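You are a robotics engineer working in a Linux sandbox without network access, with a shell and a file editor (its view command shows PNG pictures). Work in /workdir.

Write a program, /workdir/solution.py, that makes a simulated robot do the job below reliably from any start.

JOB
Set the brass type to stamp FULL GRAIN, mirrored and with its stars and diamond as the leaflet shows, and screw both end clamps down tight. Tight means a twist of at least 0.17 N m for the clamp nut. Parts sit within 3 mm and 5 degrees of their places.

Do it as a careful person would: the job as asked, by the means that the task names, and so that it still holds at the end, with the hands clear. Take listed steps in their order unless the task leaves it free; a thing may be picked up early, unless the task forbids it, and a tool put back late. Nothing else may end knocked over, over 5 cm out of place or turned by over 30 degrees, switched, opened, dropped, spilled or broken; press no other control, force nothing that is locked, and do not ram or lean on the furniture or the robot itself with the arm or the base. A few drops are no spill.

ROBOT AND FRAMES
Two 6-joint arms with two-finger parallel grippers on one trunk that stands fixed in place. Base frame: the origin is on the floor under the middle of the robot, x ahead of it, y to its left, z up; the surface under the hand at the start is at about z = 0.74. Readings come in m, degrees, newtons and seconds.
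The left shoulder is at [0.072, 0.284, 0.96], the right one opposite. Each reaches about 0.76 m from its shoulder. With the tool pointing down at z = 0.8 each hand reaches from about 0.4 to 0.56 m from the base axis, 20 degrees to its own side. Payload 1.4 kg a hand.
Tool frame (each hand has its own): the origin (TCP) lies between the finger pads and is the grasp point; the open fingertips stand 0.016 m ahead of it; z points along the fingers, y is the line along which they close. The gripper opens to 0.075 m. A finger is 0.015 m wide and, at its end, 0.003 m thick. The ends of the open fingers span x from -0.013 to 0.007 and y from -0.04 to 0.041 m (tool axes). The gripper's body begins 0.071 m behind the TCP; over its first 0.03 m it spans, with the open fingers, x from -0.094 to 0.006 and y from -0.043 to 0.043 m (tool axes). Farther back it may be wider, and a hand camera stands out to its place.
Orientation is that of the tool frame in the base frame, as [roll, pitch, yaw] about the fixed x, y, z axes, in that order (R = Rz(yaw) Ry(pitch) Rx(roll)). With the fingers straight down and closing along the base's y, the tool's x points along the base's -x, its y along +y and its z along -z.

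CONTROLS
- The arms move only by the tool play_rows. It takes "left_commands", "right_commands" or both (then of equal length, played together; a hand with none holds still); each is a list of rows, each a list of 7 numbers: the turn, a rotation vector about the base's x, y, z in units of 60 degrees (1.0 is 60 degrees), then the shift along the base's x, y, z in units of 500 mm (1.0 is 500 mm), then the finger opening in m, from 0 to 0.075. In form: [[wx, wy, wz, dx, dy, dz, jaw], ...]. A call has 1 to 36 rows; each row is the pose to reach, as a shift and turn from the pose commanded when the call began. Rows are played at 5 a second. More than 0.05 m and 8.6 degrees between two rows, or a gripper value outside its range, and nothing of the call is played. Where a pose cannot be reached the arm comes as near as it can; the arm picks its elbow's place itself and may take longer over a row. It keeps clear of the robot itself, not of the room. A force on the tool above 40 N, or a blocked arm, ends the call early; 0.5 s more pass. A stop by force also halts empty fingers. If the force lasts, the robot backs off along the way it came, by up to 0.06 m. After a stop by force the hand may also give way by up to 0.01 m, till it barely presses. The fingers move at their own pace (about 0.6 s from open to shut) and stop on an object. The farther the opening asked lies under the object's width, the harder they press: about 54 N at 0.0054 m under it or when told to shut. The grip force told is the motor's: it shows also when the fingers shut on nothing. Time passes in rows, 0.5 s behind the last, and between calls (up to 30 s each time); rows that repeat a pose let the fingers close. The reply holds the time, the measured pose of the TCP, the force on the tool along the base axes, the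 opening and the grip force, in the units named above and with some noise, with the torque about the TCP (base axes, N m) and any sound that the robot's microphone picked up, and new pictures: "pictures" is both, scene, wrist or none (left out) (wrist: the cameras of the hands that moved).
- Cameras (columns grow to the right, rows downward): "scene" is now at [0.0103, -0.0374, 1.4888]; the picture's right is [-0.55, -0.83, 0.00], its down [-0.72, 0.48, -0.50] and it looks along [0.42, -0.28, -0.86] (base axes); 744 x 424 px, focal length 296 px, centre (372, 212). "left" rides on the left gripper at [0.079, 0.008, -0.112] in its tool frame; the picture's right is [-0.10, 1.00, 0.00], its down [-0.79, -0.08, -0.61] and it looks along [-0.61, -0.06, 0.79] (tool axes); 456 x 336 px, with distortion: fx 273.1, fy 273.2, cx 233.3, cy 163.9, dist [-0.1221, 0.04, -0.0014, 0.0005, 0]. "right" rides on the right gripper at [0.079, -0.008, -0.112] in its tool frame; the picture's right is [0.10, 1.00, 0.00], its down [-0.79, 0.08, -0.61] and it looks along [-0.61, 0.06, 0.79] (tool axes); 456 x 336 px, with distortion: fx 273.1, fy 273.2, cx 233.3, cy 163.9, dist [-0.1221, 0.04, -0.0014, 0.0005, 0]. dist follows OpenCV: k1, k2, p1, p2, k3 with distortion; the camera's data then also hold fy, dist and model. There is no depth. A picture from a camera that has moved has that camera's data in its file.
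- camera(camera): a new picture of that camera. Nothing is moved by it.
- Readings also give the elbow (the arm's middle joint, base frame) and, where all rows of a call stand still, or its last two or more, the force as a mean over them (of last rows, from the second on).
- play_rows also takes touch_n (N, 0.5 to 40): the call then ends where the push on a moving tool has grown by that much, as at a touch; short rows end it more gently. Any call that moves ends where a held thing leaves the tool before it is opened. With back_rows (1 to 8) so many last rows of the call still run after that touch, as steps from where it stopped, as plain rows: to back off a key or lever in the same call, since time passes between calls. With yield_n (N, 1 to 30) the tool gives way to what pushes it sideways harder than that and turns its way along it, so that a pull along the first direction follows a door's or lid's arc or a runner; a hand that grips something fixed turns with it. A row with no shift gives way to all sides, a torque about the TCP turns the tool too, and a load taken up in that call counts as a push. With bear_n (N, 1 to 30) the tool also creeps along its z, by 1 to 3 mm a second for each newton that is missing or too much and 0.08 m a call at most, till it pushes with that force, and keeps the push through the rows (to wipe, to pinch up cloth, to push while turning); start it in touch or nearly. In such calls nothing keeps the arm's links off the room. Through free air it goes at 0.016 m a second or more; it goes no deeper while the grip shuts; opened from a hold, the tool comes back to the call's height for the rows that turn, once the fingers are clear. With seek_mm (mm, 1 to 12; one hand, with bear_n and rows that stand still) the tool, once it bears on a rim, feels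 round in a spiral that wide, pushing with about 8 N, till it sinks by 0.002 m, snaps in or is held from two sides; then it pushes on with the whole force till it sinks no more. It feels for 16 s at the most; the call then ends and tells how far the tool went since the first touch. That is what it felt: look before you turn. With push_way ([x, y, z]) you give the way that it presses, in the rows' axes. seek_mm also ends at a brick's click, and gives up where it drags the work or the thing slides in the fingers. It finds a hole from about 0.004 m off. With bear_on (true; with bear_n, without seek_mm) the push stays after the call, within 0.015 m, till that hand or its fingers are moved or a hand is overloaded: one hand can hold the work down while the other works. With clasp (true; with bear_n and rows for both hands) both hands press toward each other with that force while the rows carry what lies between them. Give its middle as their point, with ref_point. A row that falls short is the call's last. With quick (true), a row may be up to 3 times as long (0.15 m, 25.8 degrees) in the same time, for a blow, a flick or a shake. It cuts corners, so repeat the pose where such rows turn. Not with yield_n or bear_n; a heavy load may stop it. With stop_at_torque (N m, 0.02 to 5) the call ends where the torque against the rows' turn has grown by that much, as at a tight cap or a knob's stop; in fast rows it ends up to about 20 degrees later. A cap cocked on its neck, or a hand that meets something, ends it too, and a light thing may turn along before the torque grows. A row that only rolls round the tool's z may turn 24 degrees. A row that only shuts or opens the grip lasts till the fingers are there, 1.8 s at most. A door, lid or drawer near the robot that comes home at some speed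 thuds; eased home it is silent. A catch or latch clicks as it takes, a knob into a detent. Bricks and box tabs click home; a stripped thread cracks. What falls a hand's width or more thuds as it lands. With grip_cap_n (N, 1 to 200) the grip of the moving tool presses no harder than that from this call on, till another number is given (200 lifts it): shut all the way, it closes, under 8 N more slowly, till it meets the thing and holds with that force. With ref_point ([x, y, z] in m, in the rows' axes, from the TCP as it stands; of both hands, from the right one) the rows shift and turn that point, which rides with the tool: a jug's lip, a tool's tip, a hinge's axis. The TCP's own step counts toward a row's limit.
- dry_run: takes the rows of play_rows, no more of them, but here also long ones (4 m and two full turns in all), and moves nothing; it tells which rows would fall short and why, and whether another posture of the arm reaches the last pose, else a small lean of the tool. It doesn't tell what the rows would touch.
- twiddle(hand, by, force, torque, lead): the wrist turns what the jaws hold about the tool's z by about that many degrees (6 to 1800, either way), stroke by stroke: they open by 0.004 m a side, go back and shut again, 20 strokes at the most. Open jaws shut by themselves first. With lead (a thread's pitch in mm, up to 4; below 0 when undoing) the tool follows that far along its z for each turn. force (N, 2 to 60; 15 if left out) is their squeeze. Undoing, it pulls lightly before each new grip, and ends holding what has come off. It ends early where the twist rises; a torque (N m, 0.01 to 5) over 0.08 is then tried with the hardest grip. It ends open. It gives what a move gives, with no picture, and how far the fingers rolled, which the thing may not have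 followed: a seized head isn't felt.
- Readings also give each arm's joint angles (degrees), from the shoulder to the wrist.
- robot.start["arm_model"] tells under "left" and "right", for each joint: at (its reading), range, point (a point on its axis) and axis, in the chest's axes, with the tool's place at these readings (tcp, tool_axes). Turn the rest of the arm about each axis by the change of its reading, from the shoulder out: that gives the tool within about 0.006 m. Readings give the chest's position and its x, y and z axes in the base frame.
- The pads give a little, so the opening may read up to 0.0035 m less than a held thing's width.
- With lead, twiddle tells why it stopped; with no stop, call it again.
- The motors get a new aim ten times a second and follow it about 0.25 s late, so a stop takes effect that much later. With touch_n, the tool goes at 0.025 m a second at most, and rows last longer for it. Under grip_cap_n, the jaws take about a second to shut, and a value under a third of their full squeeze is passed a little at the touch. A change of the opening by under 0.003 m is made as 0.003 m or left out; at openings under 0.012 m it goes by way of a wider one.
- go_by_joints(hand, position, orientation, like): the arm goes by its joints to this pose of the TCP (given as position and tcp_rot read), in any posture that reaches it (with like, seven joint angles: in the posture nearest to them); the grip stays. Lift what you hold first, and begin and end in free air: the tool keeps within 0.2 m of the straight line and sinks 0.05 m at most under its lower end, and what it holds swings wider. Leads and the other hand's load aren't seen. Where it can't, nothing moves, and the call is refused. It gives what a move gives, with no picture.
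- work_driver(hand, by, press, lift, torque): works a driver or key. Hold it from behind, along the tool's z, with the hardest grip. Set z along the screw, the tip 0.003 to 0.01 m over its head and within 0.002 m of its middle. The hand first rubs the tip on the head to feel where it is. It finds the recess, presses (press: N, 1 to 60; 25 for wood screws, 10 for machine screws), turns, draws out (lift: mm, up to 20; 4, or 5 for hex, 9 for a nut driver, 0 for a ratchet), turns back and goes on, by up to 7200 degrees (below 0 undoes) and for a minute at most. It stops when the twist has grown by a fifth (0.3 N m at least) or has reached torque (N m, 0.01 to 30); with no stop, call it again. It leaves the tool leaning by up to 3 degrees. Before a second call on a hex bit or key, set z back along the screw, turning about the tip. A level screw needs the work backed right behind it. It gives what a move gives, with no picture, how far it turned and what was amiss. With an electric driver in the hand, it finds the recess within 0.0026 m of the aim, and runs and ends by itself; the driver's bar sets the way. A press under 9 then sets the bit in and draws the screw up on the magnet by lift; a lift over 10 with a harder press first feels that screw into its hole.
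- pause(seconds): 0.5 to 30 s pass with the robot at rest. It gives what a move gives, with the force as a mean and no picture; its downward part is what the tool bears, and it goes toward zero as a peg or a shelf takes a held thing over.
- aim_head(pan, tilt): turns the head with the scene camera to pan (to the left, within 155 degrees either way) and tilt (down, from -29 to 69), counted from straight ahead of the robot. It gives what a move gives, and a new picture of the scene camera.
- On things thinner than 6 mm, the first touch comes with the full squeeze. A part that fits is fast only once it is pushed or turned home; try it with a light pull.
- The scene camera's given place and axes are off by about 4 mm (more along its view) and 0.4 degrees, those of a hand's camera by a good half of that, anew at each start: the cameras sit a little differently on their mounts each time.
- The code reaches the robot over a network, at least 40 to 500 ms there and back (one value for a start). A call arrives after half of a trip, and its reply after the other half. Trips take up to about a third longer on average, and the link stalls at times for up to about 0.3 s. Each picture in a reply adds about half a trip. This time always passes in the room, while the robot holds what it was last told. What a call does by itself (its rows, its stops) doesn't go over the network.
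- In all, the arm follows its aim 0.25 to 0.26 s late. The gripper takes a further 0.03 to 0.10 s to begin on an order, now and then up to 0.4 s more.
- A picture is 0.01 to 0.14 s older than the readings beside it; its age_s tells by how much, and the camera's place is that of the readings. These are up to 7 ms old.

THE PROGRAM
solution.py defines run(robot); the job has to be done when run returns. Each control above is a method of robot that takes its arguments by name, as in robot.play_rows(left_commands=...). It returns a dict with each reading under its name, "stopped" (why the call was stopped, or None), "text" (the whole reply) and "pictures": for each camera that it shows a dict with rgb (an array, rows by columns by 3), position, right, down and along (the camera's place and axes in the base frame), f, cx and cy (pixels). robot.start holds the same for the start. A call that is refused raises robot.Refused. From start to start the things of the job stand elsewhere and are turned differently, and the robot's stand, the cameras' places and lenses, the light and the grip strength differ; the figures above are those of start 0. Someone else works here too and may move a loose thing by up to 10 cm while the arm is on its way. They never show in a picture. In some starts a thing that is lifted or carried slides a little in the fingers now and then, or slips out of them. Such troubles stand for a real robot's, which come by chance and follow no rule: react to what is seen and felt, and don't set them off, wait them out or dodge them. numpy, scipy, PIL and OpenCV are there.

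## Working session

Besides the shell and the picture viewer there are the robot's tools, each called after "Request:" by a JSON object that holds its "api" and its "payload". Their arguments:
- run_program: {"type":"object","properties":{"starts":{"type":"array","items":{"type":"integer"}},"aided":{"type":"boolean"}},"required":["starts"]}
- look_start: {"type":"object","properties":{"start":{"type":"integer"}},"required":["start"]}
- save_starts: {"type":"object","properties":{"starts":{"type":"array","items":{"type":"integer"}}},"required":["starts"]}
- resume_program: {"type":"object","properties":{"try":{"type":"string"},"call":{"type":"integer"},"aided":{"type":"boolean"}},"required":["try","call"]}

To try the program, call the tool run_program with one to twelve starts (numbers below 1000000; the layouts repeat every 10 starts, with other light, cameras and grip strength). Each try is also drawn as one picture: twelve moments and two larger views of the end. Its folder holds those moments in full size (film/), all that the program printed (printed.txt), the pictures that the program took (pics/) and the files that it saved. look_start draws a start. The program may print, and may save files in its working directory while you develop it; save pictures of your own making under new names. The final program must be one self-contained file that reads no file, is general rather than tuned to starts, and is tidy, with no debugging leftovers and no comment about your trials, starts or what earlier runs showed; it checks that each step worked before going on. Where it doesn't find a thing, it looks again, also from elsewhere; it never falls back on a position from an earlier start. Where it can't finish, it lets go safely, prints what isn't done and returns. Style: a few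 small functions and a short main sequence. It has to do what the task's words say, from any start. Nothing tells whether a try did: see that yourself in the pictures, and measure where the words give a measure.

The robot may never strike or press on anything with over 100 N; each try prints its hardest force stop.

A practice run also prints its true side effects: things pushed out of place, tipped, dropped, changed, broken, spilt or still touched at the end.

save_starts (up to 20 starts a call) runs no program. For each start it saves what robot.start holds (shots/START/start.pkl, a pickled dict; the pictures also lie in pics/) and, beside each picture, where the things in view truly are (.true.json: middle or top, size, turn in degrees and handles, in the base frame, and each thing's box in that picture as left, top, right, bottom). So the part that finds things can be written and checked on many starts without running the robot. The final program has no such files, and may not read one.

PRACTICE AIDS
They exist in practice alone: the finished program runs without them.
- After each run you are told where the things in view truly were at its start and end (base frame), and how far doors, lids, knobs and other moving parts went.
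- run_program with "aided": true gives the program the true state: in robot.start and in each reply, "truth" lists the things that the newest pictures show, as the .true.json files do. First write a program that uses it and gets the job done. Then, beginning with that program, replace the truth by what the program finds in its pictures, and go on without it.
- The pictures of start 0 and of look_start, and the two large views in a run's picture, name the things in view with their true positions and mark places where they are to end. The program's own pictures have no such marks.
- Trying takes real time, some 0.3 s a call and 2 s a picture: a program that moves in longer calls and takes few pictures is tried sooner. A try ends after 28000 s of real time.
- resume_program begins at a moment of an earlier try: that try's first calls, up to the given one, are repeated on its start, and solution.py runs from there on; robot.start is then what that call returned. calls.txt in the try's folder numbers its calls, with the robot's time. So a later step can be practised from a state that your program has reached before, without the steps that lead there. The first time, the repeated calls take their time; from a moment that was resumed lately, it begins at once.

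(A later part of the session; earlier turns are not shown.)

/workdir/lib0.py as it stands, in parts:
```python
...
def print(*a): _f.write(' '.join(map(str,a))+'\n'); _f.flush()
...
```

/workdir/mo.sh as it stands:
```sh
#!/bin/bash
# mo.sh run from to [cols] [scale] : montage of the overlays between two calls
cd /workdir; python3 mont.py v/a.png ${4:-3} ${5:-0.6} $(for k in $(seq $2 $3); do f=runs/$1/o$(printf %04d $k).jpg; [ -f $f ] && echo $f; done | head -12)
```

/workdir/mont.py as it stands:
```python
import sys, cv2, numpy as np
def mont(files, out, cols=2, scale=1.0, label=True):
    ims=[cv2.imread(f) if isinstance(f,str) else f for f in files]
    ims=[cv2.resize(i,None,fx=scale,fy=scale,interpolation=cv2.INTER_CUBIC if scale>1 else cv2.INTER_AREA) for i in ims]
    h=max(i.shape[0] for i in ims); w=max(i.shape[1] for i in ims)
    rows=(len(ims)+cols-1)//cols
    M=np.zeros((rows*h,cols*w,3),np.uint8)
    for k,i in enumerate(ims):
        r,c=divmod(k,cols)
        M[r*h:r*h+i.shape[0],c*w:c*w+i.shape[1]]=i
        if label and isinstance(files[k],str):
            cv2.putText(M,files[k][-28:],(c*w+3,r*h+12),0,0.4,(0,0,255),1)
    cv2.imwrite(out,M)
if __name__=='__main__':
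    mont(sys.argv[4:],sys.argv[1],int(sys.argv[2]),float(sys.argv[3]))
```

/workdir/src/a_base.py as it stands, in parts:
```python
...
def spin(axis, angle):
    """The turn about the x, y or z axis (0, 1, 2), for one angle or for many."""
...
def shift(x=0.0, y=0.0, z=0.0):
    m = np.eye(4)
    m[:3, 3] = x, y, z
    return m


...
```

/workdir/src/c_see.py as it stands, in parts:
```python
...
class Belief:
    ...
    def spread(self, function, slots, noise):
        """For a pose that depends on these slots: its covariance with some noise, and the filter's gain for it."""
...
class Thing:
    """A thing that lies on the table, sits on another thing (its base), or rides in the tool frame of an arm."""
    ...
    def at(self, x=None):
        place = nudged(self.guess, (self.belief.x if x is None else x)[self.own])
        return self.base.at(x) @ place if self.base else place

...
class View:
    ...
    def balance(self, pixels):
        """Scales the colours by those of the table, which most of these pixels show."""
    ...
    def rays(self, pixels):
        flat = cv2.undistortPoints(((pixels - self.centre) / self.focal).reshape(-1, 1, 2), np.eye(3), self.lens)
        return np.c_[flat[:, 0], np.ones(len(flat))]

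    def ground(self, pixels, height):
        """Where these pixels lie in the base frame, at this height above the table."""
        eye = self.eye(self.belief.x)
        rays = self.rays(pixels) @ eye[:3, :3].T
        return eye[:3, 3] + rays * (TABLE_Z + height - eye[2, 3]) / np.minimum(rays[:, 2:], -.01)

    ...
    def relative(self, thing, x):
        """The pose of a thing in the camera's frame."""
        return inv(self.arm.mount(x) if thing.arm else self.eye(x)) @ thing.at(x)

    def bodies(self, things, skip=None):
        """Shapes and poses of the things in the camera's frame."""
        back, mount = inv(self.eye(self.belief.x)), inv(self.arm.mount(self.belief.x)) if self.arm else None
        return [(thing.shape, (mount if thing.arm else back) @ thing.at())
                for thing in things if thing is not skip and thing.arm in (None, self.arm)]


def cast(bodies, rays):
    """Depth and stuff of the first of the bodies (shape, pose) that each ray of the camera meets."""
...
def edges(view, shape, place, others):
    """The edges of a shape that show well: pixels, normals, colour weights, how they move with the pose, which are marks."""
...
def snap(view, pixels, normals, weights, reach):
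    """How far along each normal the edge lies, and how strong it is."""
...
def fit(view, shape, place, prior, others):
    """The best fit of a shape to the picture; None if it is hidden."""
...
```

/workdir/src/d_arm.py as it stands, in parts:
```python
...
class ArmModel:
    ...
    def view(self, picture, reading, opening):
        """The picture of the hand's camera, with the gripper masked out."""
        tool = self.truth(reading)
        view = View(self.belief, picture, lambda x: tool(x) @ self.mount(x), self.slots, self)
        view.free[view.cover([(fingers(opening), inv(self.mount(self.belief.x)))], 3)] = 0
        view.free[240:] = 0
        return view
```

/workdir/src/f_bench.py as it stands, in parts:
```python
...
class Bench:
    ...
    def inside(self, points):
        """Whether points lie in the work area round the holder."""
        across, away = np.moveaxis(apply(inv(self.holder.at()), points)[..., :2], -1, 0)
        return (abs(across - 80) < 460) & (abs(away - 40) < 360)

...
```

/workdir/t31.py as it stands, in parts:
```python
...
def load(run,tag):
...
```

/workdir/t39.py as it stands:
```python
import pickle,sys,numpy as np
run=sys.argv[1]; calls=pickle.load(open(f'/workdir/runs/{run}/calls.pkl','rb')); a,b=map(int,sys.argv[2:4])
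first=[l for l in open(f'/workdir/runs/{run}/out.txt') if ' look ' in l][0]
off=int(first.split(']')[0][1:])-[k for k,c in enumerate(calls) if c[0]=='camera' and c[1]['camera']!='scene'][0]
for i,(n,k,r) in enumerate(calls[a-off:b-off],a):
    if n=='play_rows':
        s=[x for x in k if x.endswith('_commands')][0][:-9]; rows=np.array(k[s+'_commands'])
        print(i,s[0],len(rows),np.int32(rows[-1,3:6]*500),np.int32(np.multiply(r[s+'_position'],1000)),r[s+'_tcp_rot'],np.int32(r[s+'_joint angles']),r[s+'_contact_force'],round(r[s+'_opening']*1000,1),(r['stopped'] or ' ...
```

Request:
{"api": "run_program", "payload": {"starts": [133,134,135,136], "aided": true}}

```text
start 133: the program ran to its end; ended at 2235 s after 886 calls; force stops 0; side effects: none; picture: runs/047_start133/film.png
truly, at the start (base frame, m): star type middle [0.611, 0.107, 0.752], turned -45.0 degrees; letter f type middle [0.353, -0.252, 0.752], turned 140.0 degrees; letter u type middle [0.353, -0.18, 0.752], turned 128.0 degrees; letter l type middle [0.416, 0.015, 0.752], turned 135.0 degrees; letter l type middle [0.597, 0.032, 0.752], turned -156.0 degrees; diamond type middle [0.493, -0.338, 0.752], turned -80.0 degrees; letter g type middle [0.336, -0.067, 0.752], turned 25.0 degrees; letter r type middle [0.567, -0.033, 0.752], turned 8.0 degrees; letter a type middle [0.694, -0.236, 0.752], turned -83.0 degrees; letter i type middle [0.672, -0.297, 0.752], turned 120.0 degrees; letter n type middle [0.695, -0.074, 0.752], turned 55.0 degrees; star type middle [0.646, -0.003, 0.752], turned 96.0 degrees; end clamp middle [0.466, 0.336, 0.757], turned -126.0 degrees; end clamp middle [0.429, 0.173, 0.757], turned -151.0 degrees; clamp nut middle [0.449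, 0.067, 0.751], turned -95.0 degrees; clamp nut middle [0.465, 0.253, 0.751], turned 9.0 degrees
truly, at the end (base frame, m): star type middle [0.52, 0.102, 0.786], turned 90.0 degrees; letter f type middle [0.52, -0.029, 0.786], turned -90.0 degrees; letter u type middle [0.52, -0.015, 0.786], turned -90.0 degrees; letter l type middle [0.52, 0.012, 0.786], turned -90.0 degrees; letter l type middle [0.52, -0.002, 0.786], turned -90.0 degrees; diamond type middle [0.52, 0.023, 0.786], turned 90.0 degrees; letter g type middle [0.52, 0.035, 0.786], turned -90.0 degrees; letter r type middle [0.52, 0.05, 0.786], turned -90.0 degrees; letter a type middle [0.52, 0.066, 0.786], turned -90.0 degrees; letter i type middle [0.52, 0.078, 0.786], turned -90.0 degrees; letter n type middle [0.52, 0.089, 0.786], turned 90.0 degrees; star type middle [0.52, -0.041, 0.786], turned 91.0 degrees; end clamp middle [0.52, 0.135, 0.769], turned 90.0 degrees; end clamp middle [0.52, -0.075, 0.769], turned -90.0 degrees; clamp nut middle [0.52, -0.088, 0.769], turned -157.0 degrees; clamp nut middle [0.52, 0.147, 0.769], turned 80.0 degrees

start 134: the program ran to its end; ended at 534 s after 242 calls; force stops 0; side effects: ty on the floor; picture: runs/047_start134/film.png
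truly, at the start (base frame, m): letter f type middle [0.215, -0.695, 0.752], turned -15.0 degrees; letter u type middle [0.354, -0.408, 0.752], turned -67.0 degrees; letter l type middle [0.354, -0.194, 0.752], turned -22.0 degrees; letter l type middle [0.243, -0.213, 0.752], turned 112.0 degrees; diamond type middle [0.359, -0.516, 0.752], turned 163.0 degrees; letter g type middle [0.428, -0.475, 0.752], turned 60.0 degrees; letter r type middle [0.564, -0.356, 0.752], turned -86.0 degrees; letter a type middle [0.284, -0.299, 0.752], turned -139.0 degrees; letter i type middle [0.231, -0.33, 0.752], turned 40.0 degrees; letter n type middle [0.143, -0.543, 0.752], turned -17.0 degrees; star type middle [0.223, -0.166, 0.752], turned 174.0 degrees; end clamp middle [0.656, -0.111, 0.757], turned 43.0 degrees; end clamp middle [0.445, -0.354, 0.757], turned -3.0 degrees; clamp nut middle [0.5, -0.294, 0.751], turned -175.0 degrees; clamp nut middle [0.51, -0.098, 0.751], turned 47.0 degrees; letter t type middle [0.259, -0.508, 0.761], turned -133.0 degrees
truly, at the end (base frame, m): star type middle [0.34, -0.325, 0.786], turned -135.0 degrees; letter f type middle [0.275, -0.749, 0.012], turned 36.0 degrees; letter u type middle [0.354, -0.408, 0.752], turned -67.0 degrees; letter l type middle [0.354, -0.194, 0.752], turned -22.0 degrees; letter l type middle [0.243, -0.213, 0.752], turned 112.0 degrees; diamond type middle [0.359, -0.516, 0.752], turned 163.0 degrees; letter g type middle [0.428, -0.475, 0.752], turned 60.0 degrees; letter r type middle [0.564, -0.356, 0.752], turned -86.0 degrees; letter a type middle [0.284, -0.299, 0.752], turned -139.0 degrees; letter i type middle [0.231, -0.33, 0.752], turned 40.0 degrees; letter n type middle [0.143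, -0.543, 0.752], turned -17.0 degrees; star type middle [0.223, -0.166, 0.752], turned 174.0 degrees; end clamp middle [0.656, -0.111, 0.757], turned 43.0 degrees; end clamp middle [0.445, -0.354, 0.757], turned -3.0 degrees; clamp nut middle [0.5, -0.294, 0.751], turned -175.0 degrees; clamp nut middle [0.51, -0.098, 0.751], turned 47.0 degrees
Not set in the holder: F, U, L, L, diamond, G, R, A, I, N, star, clamp, clamp, nut, nut; F not found.

start 135: the program ran to its end; ended at 2013 s after 854 calls; force stops 0; side effects: none; picture: runs/047_start135/film.png
truly, at the start (base frame, m): letter f type middle [0.618, -0.285, 0.752], turned -20.0 degrees; letter u type middle [0.27, -0.109, 0.752], turned 11.0 degrees; letter l type middle [0.354, -0.109, 0.752], turned 88.0 degrees; letter l type middle [0.544, -0.336, 0.752], turned -155.0 degrees; diamond type middle [0.389, -0.007, 0.752], turned 54.0 degrees; letter g type middle [0.547, 0.012, 0.752], turned -124.0 degrees; letter r type middle [0.619, 0.003, 0.752], turned 175.0 degrees; letter a type middle [0.4, -0.073, 0.752], turned -89.0 degrees; letter i type middle [0.364, -0.229, 0.752], turned 123.0 degrees; letter n type middle [0.374, -0.281, 0.752], turned 146.0 degrees; star type middle [0.623, -0.237, 0.752], turned 78.0 degrees; end clamp middle [0.463, 0.262, 0.757], turned 162.0 degrees; end clamp middle [0.591, 0.08, 0.757], turned -66.0 degrees; clamp nut middle [0.393, 0.079, 0.751], turned -24.0 degrees; clamp nut middle [0.318, -0.032, 0.751], turned 54.0 degrees; letter o type middle [0.438, -0.184, 0.761], turned -90.0 degrees
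truly, at the end (base frame, m): star type middle [0.47, -0.041, 0.786], turned 90.0 degrees; letter f type middle [0.47, -0.029, 0.786], turned -90.0 degrees; letter u type middle [0.47, -0.015, 0.786], turned -90.0 degrees; letter l type middle [0.47, 0.011, 0.786], turned -90.0 degrees; letter l type middle [0.47, -0.002, 0.786], turned -90.0 degrees; diamond type middle [0.47, 0.023, 0.786], turned 90.0 degrees; letter g type middle [0.47, 0.035, 0.786], turned -90.0 degrees; letter r type middle [0.47, 0.05, 0.786], turned -90.0 degrees; letter a type middle [0.47, 0.066, 0.786], turned -90.0 degrees; letter i type middle [0.47, 0.078, 0.786], turned 90.0 degrees; letter n type middle [0.47, 0.089, 0.786], turned -90.0 degrees; star type middle [0.47, 0.102, 0.786], turned -90.0 degrees; end clamp middle [0.471, 0.135, 0.769], turned 90.0 degrees; end clamp middle [0.47, -0.076, 0.769], turned -90.0 degrees; clamp nut middle [0.47, 0.147, 0.769], turned 117.0 degrees; clamp nut middle [0.47, -0.088, 0.769], turned -52.0 degrees

start 136: the program ran to its end; ended at 1757 s after 720 calls; force stops 0; side effects: none; picture: runs/047_start136/film.png
truly, at the start (base frame, m): star type middle [0.617, 0.022, 0.752], turned 5.0 degrees; letter f type middle [0.567, -0.01, 0.752], turned 24.0 degrees; letter u type middle [0.617, -0.244, 0.752], turned 112.0 degrees; letter l type middle [0.541, 0.094, 0.752], turned 119.0 degrees; letter l type middle [0.39, 0.083, 0.752], turned 138.0 degrees; diamond type middle [0.532, 0.18, 0.752], turned 112.0 degrees; letter g type middle [0.386, -0.068, 0.752], turned -100.0 degrees; letter r type middle [0.624, -0.142, 0.752], turned -31.0 degrees; letter a type middle [0.512, -0.093, 0.752], turned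 -153.0 degrees; letter i type middle [0.72, -0.214, 0.752], turned -80.0 degrees; letter n type middle [0.25, -0.224, 0.752], turned -4.0 degrees; star type middle [0.366, -0.349, 0.752], turned 36.0 degrees; end clamp middle [0.369, 0.193, 0.757], turned -89.0 degrees; end clamp middle [0.625, -0.044, 0.757], turned 97.0 degrees; clamp nut middle [0.379, -0.018, 0.751], turned 162.0 degrees; clamp nut middle [0.522, 0.237, 0.751], turned 141.0 degrees
truly, at the end (base frame, m): star type middle [0.617, 0.022, 0.752], turned 5.0 degrees; letter f type middle [0.47, -0.029, 0.786], turned -90.0 degrees; letter u type middle [0.47, -0.016, 0.786], turned -90.0 degrees; letter l type middle [0.47, 0.011, 0.786], turned -90.0 degrees; letter l type middle [0.47, -0.002, 0.786], turned -90.0 degrees; diamond type middle [0.47, 0.022, 0.786], turned 90.0 degrees; letter g type middle [0.47, 0.034, 0.786], turned -90.0 degrees; letter r type middle [0.47, 0.051, 0.786], turned -90.0 degrees; letter a type middle [0.47, 0.067, 0.786], turned -90.0 degrees; letter i type middle [0.47, 0.079, 0.786], turned 90.0 degrees; letter n type middle [0.431, 0.098, 0.753], turned -2.0 degrees; star type middle [0.47, -0.042, 0.786], turned 90.0 degrees; end clamp middle [0.369, 0.193, 0.757], turned -89.0 degrees; end clamp middle [0.625, -0.044, 0.757], turned 97.0 degrees; clamp nut middle [0.39, -0.044, 0.753], turned -165.0 degrees; clamp nut middle [0.522, 0.237, 0.751], turned 141.0 degrees
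Not set in the holder: N, star, clamp, clamp, nut, nut; the N is not where it was.
```

```bash
cd /workdir && awk '/CHECKPOINT 1$/{f=1} f' runs/047_start134/out.txt | head -30 | cut -c1-250; echo; awk '/CHECKPOINT 9$/{f=1} f' runs/047_start136/out.txt | grep -v CHECKPOINT | cut -c1-220 | head -90
```

```text
[71] CHECKPOINT 1
[71] PLAN F right merit 1.10 width 13 tilt 0 0 [-0.   -6.   20.65] [  25.   -100.     -0.1    -0.03    0.   -135.02]
[74] look right 0.2s  -F
[74] TROUBLE the F is not where it was
[74] CHECKPOINT t74
[77] look right 0.6s 
[79] look right 0.6s +F(3.3,-1.1,-0.5,y1,t0/0)
[79] PLAN F right merit 0.84 width 13 tilt 40 40 [ 0.   12.58 20.98] [  25.   -100.     -0.11   -0.02    0.02  -60.02]
[83] look right 2.2s 
[85] look right 2.1s 
[87] look right 0.2s 
[88] grip error [ 1.17 -0.53  0.28  0.    0.19 -0.36] opening 12.0 13 0
[90] look right 2.1s F*(1.8,-0.9,1.1,y1,t0/1)
[90] in hand True [ 0.1  -0.09 -0.15 -0.1  -0.24 -0.03]
[91]   STOPPED play_rows stopped in row 6 (right hand): the held thing left the tool; the commanded pose is now the measured one
[91] TROUBLE the part slipped out of the fingers
[91] CHECKPOINT t91
[94] look right 0.2s 
[96] look right 0.2s 
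[98] look right 0.2s 
[102] look right 0.1s 
[106] look right 0.2s 
[108] look right 0.2s 
[110] look right 0.2s 
[112] look right 0.2s 
[114] look right 0.5s holder
[116] look right 0.5s holder
[118] look right 0.6s holder
[120] look right 0.5s holder
[122] look right 0.6s holder

[409] PLAN I right merit -0.60 width 17 tilt 48 48 [-2.82  4.89 23.81] [  -0.   -125.     -0.27    0.03   -0.01  120.17]
[413] look right 0.6s 
[415] look right 0.5s 
[421] look right 0.5s 
[425] grip error [-0.77 -0.8  -0.44  0.03 -0.17 -0.05] opening 7.0 17 30
[427] look right 0.4s I*(-5.3,-5.9,0.8,y-1,t1/0)
[427] in hand True [-0.63 -0.27  0.28  0.58  0.51 -0.26]
[431] look right 0.8s holder I*(-7.8,-0.4,0.7,y0,t0/1)
[433] set down [ 1.61 -1.35 -0.22 -0.35 -0.88  0.41]
[436] look right 0.6s holder R?(-4.2,-2.9,0.1,y-1,t1/0) A?(-4.0,-2.0,-0.5,y0,t0/0) F?(-4.9,-2.3,-0.0,y-0,t0/0) G?(-4.0,-2.7,0.1,y-1,t0/0)
[436] PLAN I left merit -0.27 width 20 tilt 0 0 [-7.    0.   28.15] final
[440] look left 1.0s holder
[442] look left 0.4s holder
[444] look left 0.4s holder
[446] grip error [-0.45  0.03  1.12 -0.08 -0.07  0.03] opening 18.8 20 0
[448] look left 0.4s holder I*(-5.3,-0.9,-0.4,y-0,t0/0)
[448] in hand True [-0.32 -0.05 -0.13 -0.14  0.04  0.08]
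[451] look left 0.6s holder I*(-4.2,-1.8,-1.2,y0,t0/0)
[453] look left 0.6s holder I*(-4.0,-2.5,-0.8,y-1,t0/0)
[453] align [-0.39  0.23  3.51 -0.25 -0.01  0.47]
[455] look left 0.5s holder I*(-4.2,-2.4,-0.9,y0,t0/0)
[455] align [-0.54  0.1   0.38 -0.09  0.14  0.28]
[456] down [ 0.7  -0.46 -1.   -0.11 -0.18  0.27] [1.8, -0.1, 4.7]
[456] slide [-4.8  -0.46 -1.   -0.11 -0.18  0.27] [1.8, -0.1, 4.7]
[457] slide [-2.54 -0.63 -1.   -0.21 -0.09  0.06] [-3.0, 1.6, 2.4]
[458] slide [ 0.48 -0.62 -0.91 -0.2  -0.09  0.06] [-3.6, 0.9, 0.7]
[461] look left 0.7s holder
[461] placed True [-0.44 -0.32  0.08 -0.14 -0.28 -0.49]
[461] PLAN N left merit 1.04 width 14 tilt 20 20 [-0.   -3.67 21.03] [  -0.   -125.     -0.24    0.02    0.02   90.13]
[465] look left 0.2s 
[467] look left 0.2s 
[469] look left 0.2s 
[471] grip error [ 0.9  -0.07  0.45  0.05  0.09 -0.11] opening 13.5 14 0
[473] look left 0.2s N*(-5.5,-2.6,0.1,y0,t1/0)
[473] in hand True [ 0.1  -0.01 -0.03 -0.2   0.36 -0.34]
[477] look left 0.4s holder N*(-4.5,-1.3,0.4,y0,t0/1)
[479] set down [ 0.16 -1.01 -0.42 -0.1  -0.28 -0.04]
[482] look left 0.5s holder
[482] PLAN N left merit 0.66 width 20 tilt 28 28 [-8.74  0.   29.22] final
[486] look left 0.7s holder
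[488] look left 0.6s holder
[490] look left 0.4s holder
[492] grip error [ 0.24 -0.55  0.35  0.04 -0.09  0.13] opening 18.8 20 0
[494] look left 0.6s holder N*(-5.3,-2.0,-0.1,y-0,t0/0)
[494] in hand True [ 0.24  0.02 -0.57 -0.13 -0.02  0.19]
[495]   STOPPED play_rows stopped in row 2 (left hand): the held thing left the tool; the commanded pose is now the measured one
[495] TROUBLE the part slipped out of the fingers
[498] look left 1.4s holder -nut
[500] look left 3.7s holder +nut(-5.5,-3.4,-0.8,y3,t90/90)
[502] look left 1.6s holder
[504] look left 1.8s holder
[506] look left 1.7s holder
[509] look right 1.7s holder
[509] FALLEN N 0.96129936 [376.32  -8.58 747.  ] [-1.  0.  0.] 124.88216435765848
[509] PLAN N left merit 0.08 width 20 tilt 38 40 [-16.72   0.    24.98] [  73.08 -148.9     1.2     3.13   11.74  -29.77]
[512] look left 0.7s holder
[514] look left 0.7s holder
[516] look left 2.3s holder U?(-4.3,-1.9,-0.1,y0,t0/0)
[517] grip error [ 0.06  0.88  1.07 -0.15  0.05 -0.08] opening 18.8 20 0
[519] look left 0.8s holder N*(-4.5,-2.5,-0.1,y26,t90/90)
[519] in hand True [ 0.22 -0.02  0.03  0.04 -0.09 -0.11]
[523] look left 0.5s holder N*(-6.5,-1.8,0.7,y0,t12/12)
[525] set down [-2.26 -4.69 -0.05 -1.71  1.32  0.11]
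[528] look left 1.0s holder +N(-6.5,-2.3,-0.5,y-0,t0/0)
[528] PLAN N left merit 0.66 width 20 tilt 28 28 [ 8.74 -0.   29.22] final
[531] look left 0.4s holder
[534] look left 0.6s 
[537] look left 0.6s 
[538] grip error [ 0.6  -0.2   0.23 -0.04  0.01 -0.23] opening 18.8 20 0
[540] look left 0.5s N*(-4.2,-2.3,0.2,y-0,t1/0)
[540] in hand True [ 0.15 -0.04 -0.27  0.02  0.27 -0.07]
[542]   STOPPED play_rows stopped in row 7 (left hand): the held thing left the tool; the commanded pose is now the measured one
[542] TROUBLE the part slipped out of the fingers
[545] look left 1.6s holder
[547] look left 1.5s holder
[549] look left 1.4s holder
[551] look left 1.6s holder
[554] look left 1.8s holder
[557] look right 1.8s holder
[557] FALLEN N 0.9593877 [433.24  95.83 761.85] [-0.57 -0.01 -0.82] -0.6638362886588647
[557] PLAN N right merit 0.86 width 20 tilt 37 38 [-13.6    0.    10.44] [  66.35 -155.02    6.35  -18.38   68.32   26.25]
[561] look right 1.7s holder? N?(-4.3,-2.0,-0.6,y1,t145/143)
[561] TROUBLE the N is not where it was
[564] look right 1.6s holder
[567] look right 1.5s holder
[569] look right 1.6s holder
[572] look left 1.5s holder nut?(-4.6,-1.3,-1.0,y-2,t90/90)
[575] look left 2.0s holder
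[578] look right 1.8s holder
[578] FALLEN N 0.95235723 [432.33  96.13 762.51] [ 0.51 -0.04 -0.86] 176.50480113424157
```

```bash
cd /workdir && awk '/CHECKPOINT 10$/{f=1} f' runs/047_start136/out.txt | grep -E "FALLEN|PLAN|TROUBLE|N\?" | cut -c1-160 | tail -32; cat src/f_fallen.py; python3 t39.py 047_start134 86 93; ./mo.sh 047_start134 72 96
```

```text
[509] FALLEN N 0.96129936 [376.32  -8.58 747.  ] [-1.  0.  0.] 124.88216435765848
[509] PLAN N left merit 0.08 width 20 tilt 38 40 [-16.72   0.    24.98] [  73.08 -148.9     1.2     3.13   11.74  -29.77]
[528] PLAN N left merit 0.66 width 20 tilt 28 28 [ 8.74 -0.   29.22] final
[542] TROUBLE the part slipped out of the fingers
[557] FALLEN N 0.9593877 [433.24  95.83 761.85] [-0.57 -0.01 -0.82] -0.6638362886588647
[557] PLAN N right merit 0.86 width 20 tilt 37 38 [-13.6    0.    10.44] [  66.35 -155.02    6.35  -18.38   68.32   26.25]
[561] look right 1.7s holder? N?(-4.3,-2.0,-0.6,y1,t145/143)
[561] TROUBLE the N is not where it was
[578] FALLEN N 0.95235723 [432.33  96.13 762.51] [ 0.51 -0.04 -0.86] 176.50480113424157
[578] PLAN N right merit 0.79 width 20 tilt 41 38 [14.72  0.    9.02] [  66.35 -155.02    6.37  -88.14  -23.69 -125.81]
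[582] look right 2.0s holder R?(-4.5,-1.9,0.0,y-0,t1/0) G?(-4.2,-1.6,0.0,y-1,t0/0) N?(-4.6,-2.1,-0.4,y-1,t149/143)
[582] TROUBLE the N is not where it was
[615] FALLEN N 0.9193902 [433.63  95.73 761.55] [-0.61 -0.04 -0.79] 0.16686016149790428
[615] PLAN N right merit 0.86 width 20 tilt 34 38 [-13.6    0.    10.44] [  66.35 -155.03    6.39  -18.4    68.33   26.29]
[619] look right 1.9s holder N?(-4.4,-1.8,-0.6,y2,t142/143)
[619] TROUBLE the N is not where it was
[636] FALLEN N 0.9515891 [432.78  95.83 762.12] [-0.55 -0.01 -0.84] -0.7965465216480977
[636] PLAN N right merit 0.85 width 20 tilt 39 38 [-13.6    0.    10.44] [  66.35 -155.02    6.41  -18.38   68.34   26.26]
[640] look right 1.9s holder G?(-4.2,-1.6,0.1,y-1,t0/0) N?(-4.5,-1.9,-0.5,y1,t147/143)
[640] TROUBLE the N is not where it was
[657] FALLEN N 0.9547701 [432.8   96.01 761.94] [ 0.55  0.01 -0.84] 178.67622678689477
[657] PLAN N right merit 0.86 width 20 tilt 39 38 [13.6   0.   10.44] [  66.35 -155.02    6.41  -88.15  -23.7  -125.78]
[661] look right 2.0s holder N?(-4.5,-1.8,-0.7,y1,t147/143)
[661] TROUBLE the N is not where it was
[691] FALLEN N 0.9532784 [433.13  96.13 762.3 ] [-0.56  0.03 -0.83] -4.434357784374112
[691] PLAN N right merit 0.82 width 20 tilt 38 38 [-15.03   0.     9.97] [  66.36 -155.04    6.4   -18.42   68.33   26.34]
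[695] look right 2.1s holder N?(-4.4,-1.7,-0.2,y-2,t146/143)
[695] TROUBLE the N is not where it was
[712] FALLEN N 0.9256593 [433.38  96.46 761.88] [-0.58  0.02 -0.82] -1.8369623363241427
[712] PLAN N right merit 0.86 width 20 tilt 37 38 [-13.6    0.    10.44] [  66.36 -155.04    6.41  -18.43   68.33   26.36]
[716] look right 1.6s holder star?(-4.8,-2.1,0.0,y-0,t2/0) N?(-4.3,-1.6,-0.5,y0,t145/143)
[716] TROUBLE the N is not where it was

# ---------------------------------------------------------------- fallen parts

Sight = namedtuple('Sight', 'view eye tinted bodies')  # A picture as it was understood when it was taken.


def is_warm(name):
    return name in TYPES


def sight(bench, view, warm):
    tint = bench.unexplained(view, bench.things)[..., 0]
    return Sight(view, view.eye(bench.belief.x), np.float32(tint < -.8 if warm else tint > .35), view.bodies(bench.things))


def triangulate(sights, spot):
    """The point near a spot that has the tint in all pictures."""
    points = box(spot[0] + np.arange(-45, 46, 3), spot[1] + np.arange(-45, 46, 3), TABLE_Z + np.arange(4, 70, 3))
    votes = sum(sample(cv2.GaussianBlur(tinted, (0, 0), 6), view.pixels(apply(inv(eye), points))) for view, eye, tinted, _ in sights)
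    return points[votes.argmax()]


def silhouette(seen, shape, middle):
    """Rays round a point, with +1 for those that have the tint and -1 for those that would have it if they met the part."""
    view, eye, tinted, bodies = seen
    centre = apply(inv(eye), middle)
    steps = np.linspace(-1, 1, 30) * (shape.radius + 5)
    rays = (centre + box(steps, steps, [0])) / centre[2]
    depth, stuff = cast(bodies, rays)
    pixels = view.pixels(rays)
    clear = view.shows(pixels) & (depth > centre[2]) & (LOOKS[stuff, 0] * LOOKS[shape.stuff[0], 0] <= 0) & (stuff != UNKNOWN)
    return eye[:3, 3], rays[clear] @ eye[:3, :3].T, 2 * sample(tinted, pixels)[clear] - 1


def fit_silhouettes(sights, shape, middle):
    """The pose in which a shape best covers the tinted pixels of all pictures, and how well, from 0 to 1."""
    outlines, chance = [silhouette(seen, shape, middle) for seen in sights], np.random.default_rng(0)

    def cover(place):
        place = place @ shift(*-shape.middle)
        return sum(marks @ np.isfinite(shape.hits(apply(inv(place), eye), rays @ place[:3, :3]).min(1)) for eye, rays, marks in outlines)
    places = [pose(middle, turn) for turn in Rotation.random(600, chance).as_rotvec(degrees=True)]
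    for step in np.geomspace(3, .25, 10):
        best = sorted(places, key=cover)[-int(4 + 8 * step):]
        places = best + [nudged(best[k % len(best)], chance.normal(size=6) * step * (1, 1, 1, 4, 4, 4)) for k in range(200)]
    place = max(places, key=cover)
    return place @ shift(*-shape.middle), cover(place) / (1 + sum(marks[marks > 0].sum() for *_, marks in outlines))


def agreement(sights, shape, place):
    """How well the edges of a type at this pose, and its sign where that faces a camera, agree with the pictures."""
    total = 4 * (tilt(place) < 150)  # A type seldom comes to rest on its sign.
    for view, eye, _, bodies in sights:
        found = fine_fit(view, shape, inv(eye) @ place, np.diag(np.square([.7, .7, .7, 2, 2, 2])), bodies, np.zeros(6))
        facing = unit(eye[:3, 3] - place[:3, 3]) @ place[:3, 2]
        total += found.sign * np.clip(4 * facing - 1.4, 0, 1) + 20 * found.share
    return total


def fallen_pose(sights, name, spot):
    """The pose of a part that lies anyhow near a spot, and how well it fits."""
    shape = SHAPES[name]
    place, cover = fit_silhouettes(sights, shape, triangulate(sights, spot))
    if is_warm(name):
        turns = Rotation.create_group('O').as_rotvec(degrees=True)
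        place = max((place @ pose(shape.middle, turn) @ shift(*-shape.middle) for turn in turns),
                    key=lambda one: agreement(sights, shape, one))
    if name == 'nut':
        place = place @ spin(2, heading(inv(place) @ spin(1, -90)))
    flat = shape.resting(place)
    flat = shift(*apply(place, shape.middle)[:2]) @ spin(2, heading(place @ inv(flat))) @ flat
    lean = between(place @ shift(*shape.middle), flat @ shift(*shape.middle))
    return cover, flat if norm(lean[:3]) < 3 and norm(lean[3:]) < 13 else place
86 r 17 [ -1   0 -24] [ 170 -773  773] [-179.7, 43.0, 79.3] [-72  40   0 109  -8 109  21] [-0.8, 0.4, -0.6] 23.9  
88 r 2 [0 0 0] [ 170 -773  773] [-179.7, 43.0, 79.3] [-72  40   0 109  -8 109  21] [0.9, -0.3, -0.3] 12.0  
89 r 3 [ 0  0 24] [ 170 -772  795] [-179.5, 42.7, 79.4] [-72  36   0 108  -4 109  21] [-0.4, 0.9, -1.1] 12.0  
91 r 6 [  2   2 134] [ 173 -770  931] [-179.6, 42.9, 79.3] [-71  22   0  95  22 109  22] [0.7, 0.1, -1.3] 0.0 stopped in row 6 ( 
92 r 2 [0 0 0] [ 173 -770  931] [-179.6, 42.9, 79.3] [-71  22   0  95  22 109  22] [-0.2, -0.3, -0.5] 11.1  
```

View /workdir/v/a.png

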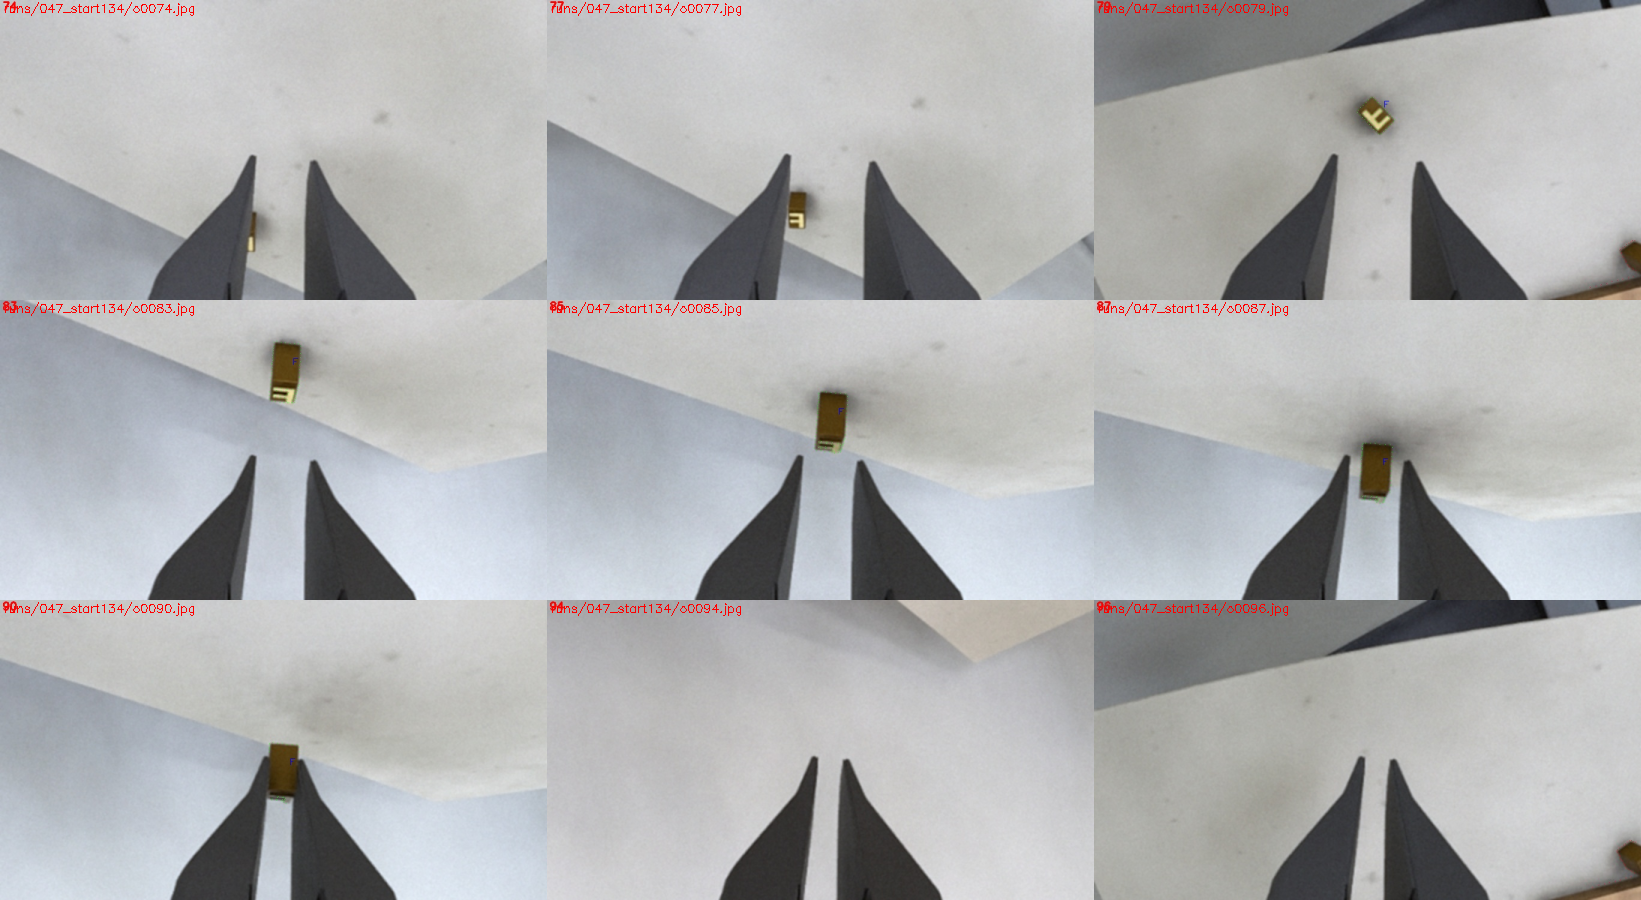

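```bash
cd /workdir && python3 - <<'E'
import cv2, numpy as np, glob
a=[cv2.imread(f'runs/047_start136/o{n:04d}.jpg') for n in (545,551,557,561)]
a=[cv2.resize(x,(744,408)) for x in a]
f=sorted(glob.glob('runs/047_start134/pics/*scene.png'))[0]; s=cv2.imread(f)[:408]
f=sorted(glob.glob('runs/047_start136/pics/*scene.png'))[0]; s2=cv2.imread(f)[:408]
cv2.imwrite('v/a.png', np.vstack([np.hstack(a[:2]),np.hstack(a[2:]),np.hstack([s,s2])]))
E
```

```text
(no output)
```

View /workdir/v/a.png

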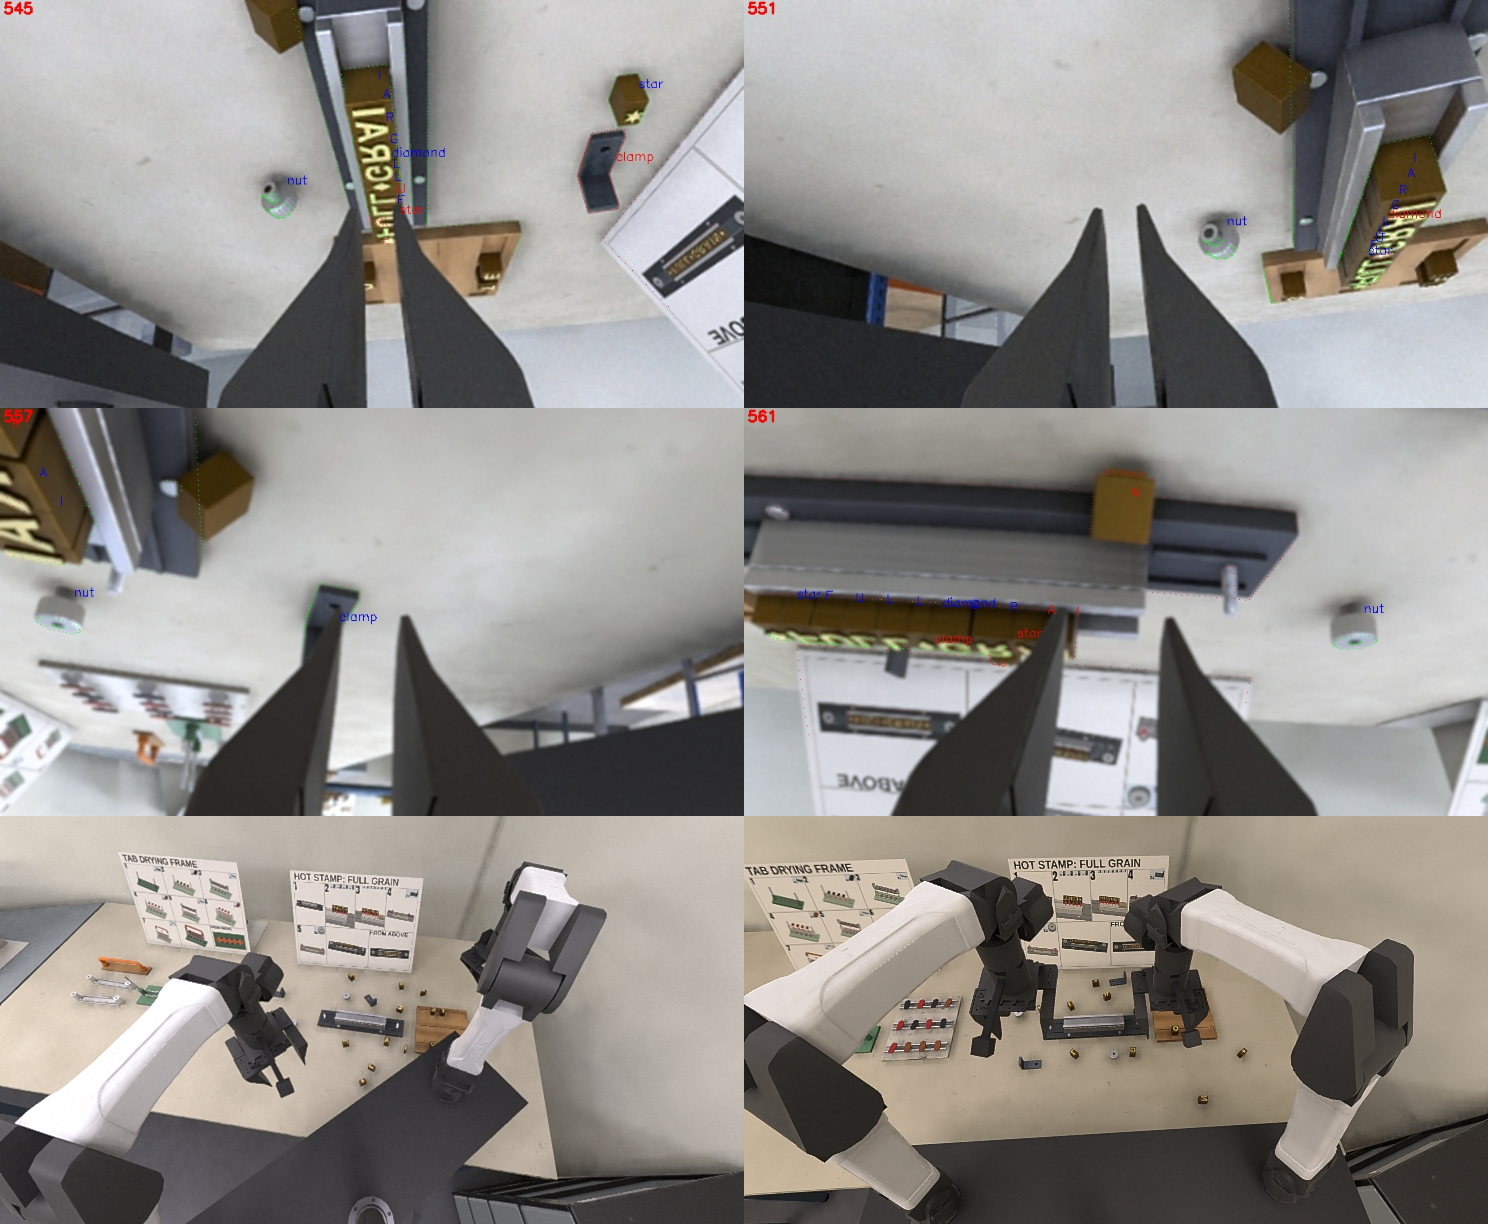

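```bash
cd /workdir && cat t41.py; echo ----; cat src/x_drop.py; echo ----; cat replay.py; echo; cat t31.py | head -30
```

```text
# replays the looks of a run from a checkpoint, offline, and keeps the views
import sys
from t31 import *
from mont import mont
def views_at(run,tag,ks):
    calls=pickle.load(open(f'/workdir/runs/{run}/calls.pkl','rb'))
    lines=[l for l in open(f'/workdir/runs/{run}/out.txt') if ' look ' in l]
    cams=[k for k,c in enumerate(calls) if c[0]=='camera' and c[1]['camera']!='scene']
    off=int(lines[0].split(']')[0][1:])-cams[0]
    n=pickle.load(open(f'/workdir/runs/{run}/ck{tag}.pkl','rb'))[-1]; k=n-off
    while 'left_position' not in calls[k][2]: k-=1
    class R: start=calls[k][2]; Refused=RuntimeError
    m.RESUME=(run,tag); m._recover=lambda job:None; m.DEV['pics']=False; m.DEV['log']=open('/dev/null','w'); vars(m).pop('experiment',None)
    job=Job(R); restore(job); B=job.bench; out=[]
    B.things=[t for k,t in enumerate(B.things) if not t.arm and (t.name!='chest' or k==0)]
    for a in job.arms: a.held=None
    for k in ks:
        k-=off; side=calls[k][1]['camera']; arm=job.arms[side=='left']; j=k
        while 'left_position' not in calls[j][2] : j-=1
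        arm.reply=calls[j][2]; B.belief.forget(arm.slack_slots,0,SLACK)
        v=arm.view(calls[k][2]['pictures'][side],arm.reading,arm.opening); v.truth=calls[k][2].get('truth'); B.observe(v)
        yield B,v
if __name__=='__main__':
    ims=[]
    for B,v in views_at(sys.argv[1],sys.argv[2],map(int,sys.argv[3:])):
        im=(np.clip(v.colour*.6,0,1)[...,::-1]**(1/2.2)*255).astype(np.uint8)[:150,100:350].copy()
        ims+=[im,cv2.applyColorMap(np.uint8(np.clip(v.features[:150,100:350,0]*.5+.5,0,1)*255),cv2.COLORMAP_JET)]
        print([(p.round(),w) for p,w in B.patches])
    mont([cv2.resize(i,None,fx=1.5,fy=1.5) for i in ims],'v/a.png',4)
----
def lay(job, part, up):
    B = job.bench
    goals = [shift(*spot) @ spin(2, yaw) @ part.shape.laid(unit(np.array(up, float))) for spot in free_spots(B, B.things)[:4] for yaw in range(0, 360, 30)]
    for _ in range(2):
        grasp, place, final = plan(B, job.able, part, goals)
        log('LAY', part.name, up, grasp.merit, final)
        job.pick(part, grasp); job.set_down(grasp.arm, place)
        if final: break
    job.search()
    new = min(B.named(part.name), key=lambda t: norm((t.at() - place)[:2, 3]))
    log('FOUND', new.name, new.at()[2, :3], versus(new, DEV['last']))
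    return new
def experiment(job):
    B = job.bench; job.search()
    parts = B.named('nut') + B.named('clamp')
    for part, ups in zip(parts, [[(1, 0, 0)], [(1, 0, 0), (.4, 0, -1)], [(1, 0, .1)], [(0, 1, .1)]]):
        try:
            for up in ups: part = lay(job, part, up)
        except Exception as e: log('EXC', repr(e)); job.recover()
    return True
----
import sys,pickle,os,types
os.makedirs('/workdir/rp',exist_ok=True); os.system('rm -f /workdir/rp/*')
m=types.ModuleType('S'); sys.modules['S']=m; exec(compile(open('/workdir/solution.py').read(),'/workdir/solution.py','exec'),m.__dict__)
m.DEV['out']='/workdir/rp'
m.run(None,pickle.load(open(f'/workdir/runs/{sys.argv[1]}/calls.pkl','rb'))[:int(sys.argv[2]) if len(sys.argv)>2 else None])

# load a checkpoint offline
import sys,pickle,types,numpy as np
m=types.ModuleType('S'); sys.modules['S']=m; exec(compile(open('/workdir/solution.py').read(),'/workdir/solution.py','exec'),m.__dict__)
globals().update({k:v for k,v in vars(m).items() if k[0]!='_'})
def load(run,tag):
    calls=pickle.load(open(f'/workdir/runs/{run}/calls.pkl','rb'))
    n=pickle.load(open(f'/workdir/runs/{run}/ck{tag}.pkl','rb'))[-1]
    first=int(open(f'/workdir/runs/{run}/out.txt').readline().split(']')[0][1:]); off=0 if len(calls)>n and 'CHECKPOINT 0' in open(f'/workdir/runs/{run}/out.txt').read() else first
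    k=n-off
    while 'left_position' not in calls[k][2]: k-=1
    class R: start=calls[k][2]; Refused=RuntimeError
    m.DEV['log']=sys.stdout; m.RESUME=(run,tag); m._recover=lambda job:None
    job=Job(R); restore(job); return job,calls
```

```bash
cd /workdir && cat > t47.py <<'E'
import pickle, sys, glob, numpy as np
for d in sys.argv[1:]:
    calls = pickle.load(open(f'runs/{d}/calls.pkl','rb')); out=[]
    for i,(n,k,r) in enumerate(calls):
        if 'left the tool' in (r.get('stopped') or ''):
            s='left' if 'left_commands' in k else 'right'
            j=i
            while calls[j-1][2][s+'_grasp_force']>10 and j>1: j-=1
            out.append((i, s, np.round(np.multiply(r[s+'_position'],1000)).tolist(), 'calls since grip', i-j, 't', round(r['time']-calls[j][2]['time'],1), r['stopped'][:16], len(k[s+'_commands'])))
    print(d, len(calls), *out, sep='\n   ')
E
python3 t47.py $(cd runs; ls -d 045_* 047_*)
```

```text
045_start120
   850
045_start121
   977
045_start122
   824Traceback (most recent call last):
  File "/workdir/t47.py", line 8, in <module>
    while calls[j-1][2][s+'_grasp_force']>10 and j>1: j-=1
          ~~~~~~~~~~~~~^^^^^^^^^^^^^^^^^^
KeyError: 'left_grasp_force'
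```

```bash
cd /workdir && sed -i "s/calls\[j-1\]\[2\]\[s+'_grasp_force'\]>10/calls[j-1][2].get(s+'_grasp_force',99)>10/" t47.py && python3 t47.py $(cd runs; ls -d 03[5-9]_* 04[0-57]_*) 2>&1 | grep -B1 "^   (" | grep -v "^--" | cut -c1-150; cat > t48.py <<'E'
from t31 import *
job,calls=load('047_start136','t561'); B=job.bench
arm=job.arms[0]; arm.reply=calls[560][2]
v=arm.view(calls[561][2]['pictures']['right'],arm.reading,arm.opening)
pixels = np.mgrid[8:450:10, 8:240:10].T.reshape(-1, 2) * 1.0
bare = np.isinf(cast(v.bodies(B.things), v.rays(pixels))[0]) & B.inside(v.ground(pixels, 0)); v.balance(pixels[bare])
t=[c for c in calls[561][2]['truth'] if 'letter n' in c['name']][0]; print(t)
P=shift(433.24,95.83,761.85)@spin(2,-.66)@spin(1,145)
N=Thing(B.belief,'N',P,[2,2,.1,.05,.05,3]); print(N.at()[2,:3])
for th in B.holder,N:
    prior,gain=B.belief.spread(lambda x:v.relative(th,x),np.r_[v.slots,th.slots],[.1]*6)
    e=edges(v,th.shape,v.relative(th,B.belief.x),v.bodies(B.things,th)); print(len(e[0]),e[4].sum())
    print(fit(v,th.shape,v.relative(th,B.belief.x),prior,v.bodies(B.things,th))[:3])
    o,s=snap(v,*e[:3],3)
    for w in np.unique(e[2],axis=0): k=(e[2]==w).all(1); print(w,k.sum(),np.median(s[k]),np.median(abs(o[k])))
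E
python3 t48.py
```

```text
   297
   (273, 'left', [537.0, 140.0, 782.0], 'calls since grip', 1, 't', 4.4, 'stopped in row 1', 29)
{'name': 'letter n type', 'centre': [0.431, 0.098, 0.753], 'size': [0.014, 0.02, 0.023], 'yaw': -2.0, 'tilt': 143, 'foot_top_z': [0.739, 0.766]}
[-0.57  0.   -0.82]
223 16
(np.float64(0.5136630615539326), np.float64(-1.0), array([ 0.24, -0.1 , -0.46,  0.04,  0.07, -0.08]))
[-0.6 -0.6 -0.6] 31 0.18207216 1.0423355624079704
[-0.  -0.  -1.6] 41 0.32371974 2.4801342766731977
[ 1.1  0.4 -0.5] 110 0.08255166 0.3366517722606659
[ 2.  0. -3.] 41 0.27866867 2.207240417599678
38 0
(np.float64(0.4225039563957129), np.float64(0.0), array([ 1.29, -1.25, -4.94,  0.08, -1.62,  0.42]))
[-5.  0.  5.] 25 0.24100506 1.6757226884365082
[-2.  0.  3.] 13 0.012211978 1.011913082562387
```

```bash
cd /workdir && for r in $(cd runs; ls -d 03[0-9]_* 04[0-57]_*); do python3 t47.py $r 2>/dev/null | tr '\n' ' ' | grep "(" | sed 's/calls since grip//g; s/stopped in//g' | cut -c1-400; done
```

```text
037_start3    297    (273, 'left', [537.0, 140.0, 782.0], '', 1, 't', 4.4, ' row 1', 29) 
040_start34    769    (139, 'right', [300.0, -216.0, 826.0], '', 0, 't', 0.0, ' row 1', 2) 
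```

```bash
cd /workdir && python3 t47.py 047_start136 2>&1 | tail -5; grep -c "left the tool" runs/0[34]*/out.txt | grep -v ":0"
```

```text
Traceback (most recent call last):
  File "/workdir/t47.py", line 9, in <module>
    out.append((i, s, np.round(np.multiply(r[s+'_position'],1000)).tolist(), 'calls since grip', i-j, 't', round(r['time']-calls[j][2]['time'],1), r['stopped'][:16], len(k[s+'_commands'])))
                                                                                                                           ~~~~~~~~~~~^^^^^^^^
KeyError: 'time'
runs/031_start0/out.txt:1
runs/031_start1/out.txt:1
runs/037_start3/out.txt:1
runs/038_start26/out.txt:2
runs/040_start33/out.txt:1
runs/040_start34/out.txt:1
runs/042_start34/out.txt:1
runs/045_start127/out.txt:1
runs/045_start128/out.txt:3
runs/047_start134/out.txt:1
runs/047_start136/out.txt:3
```

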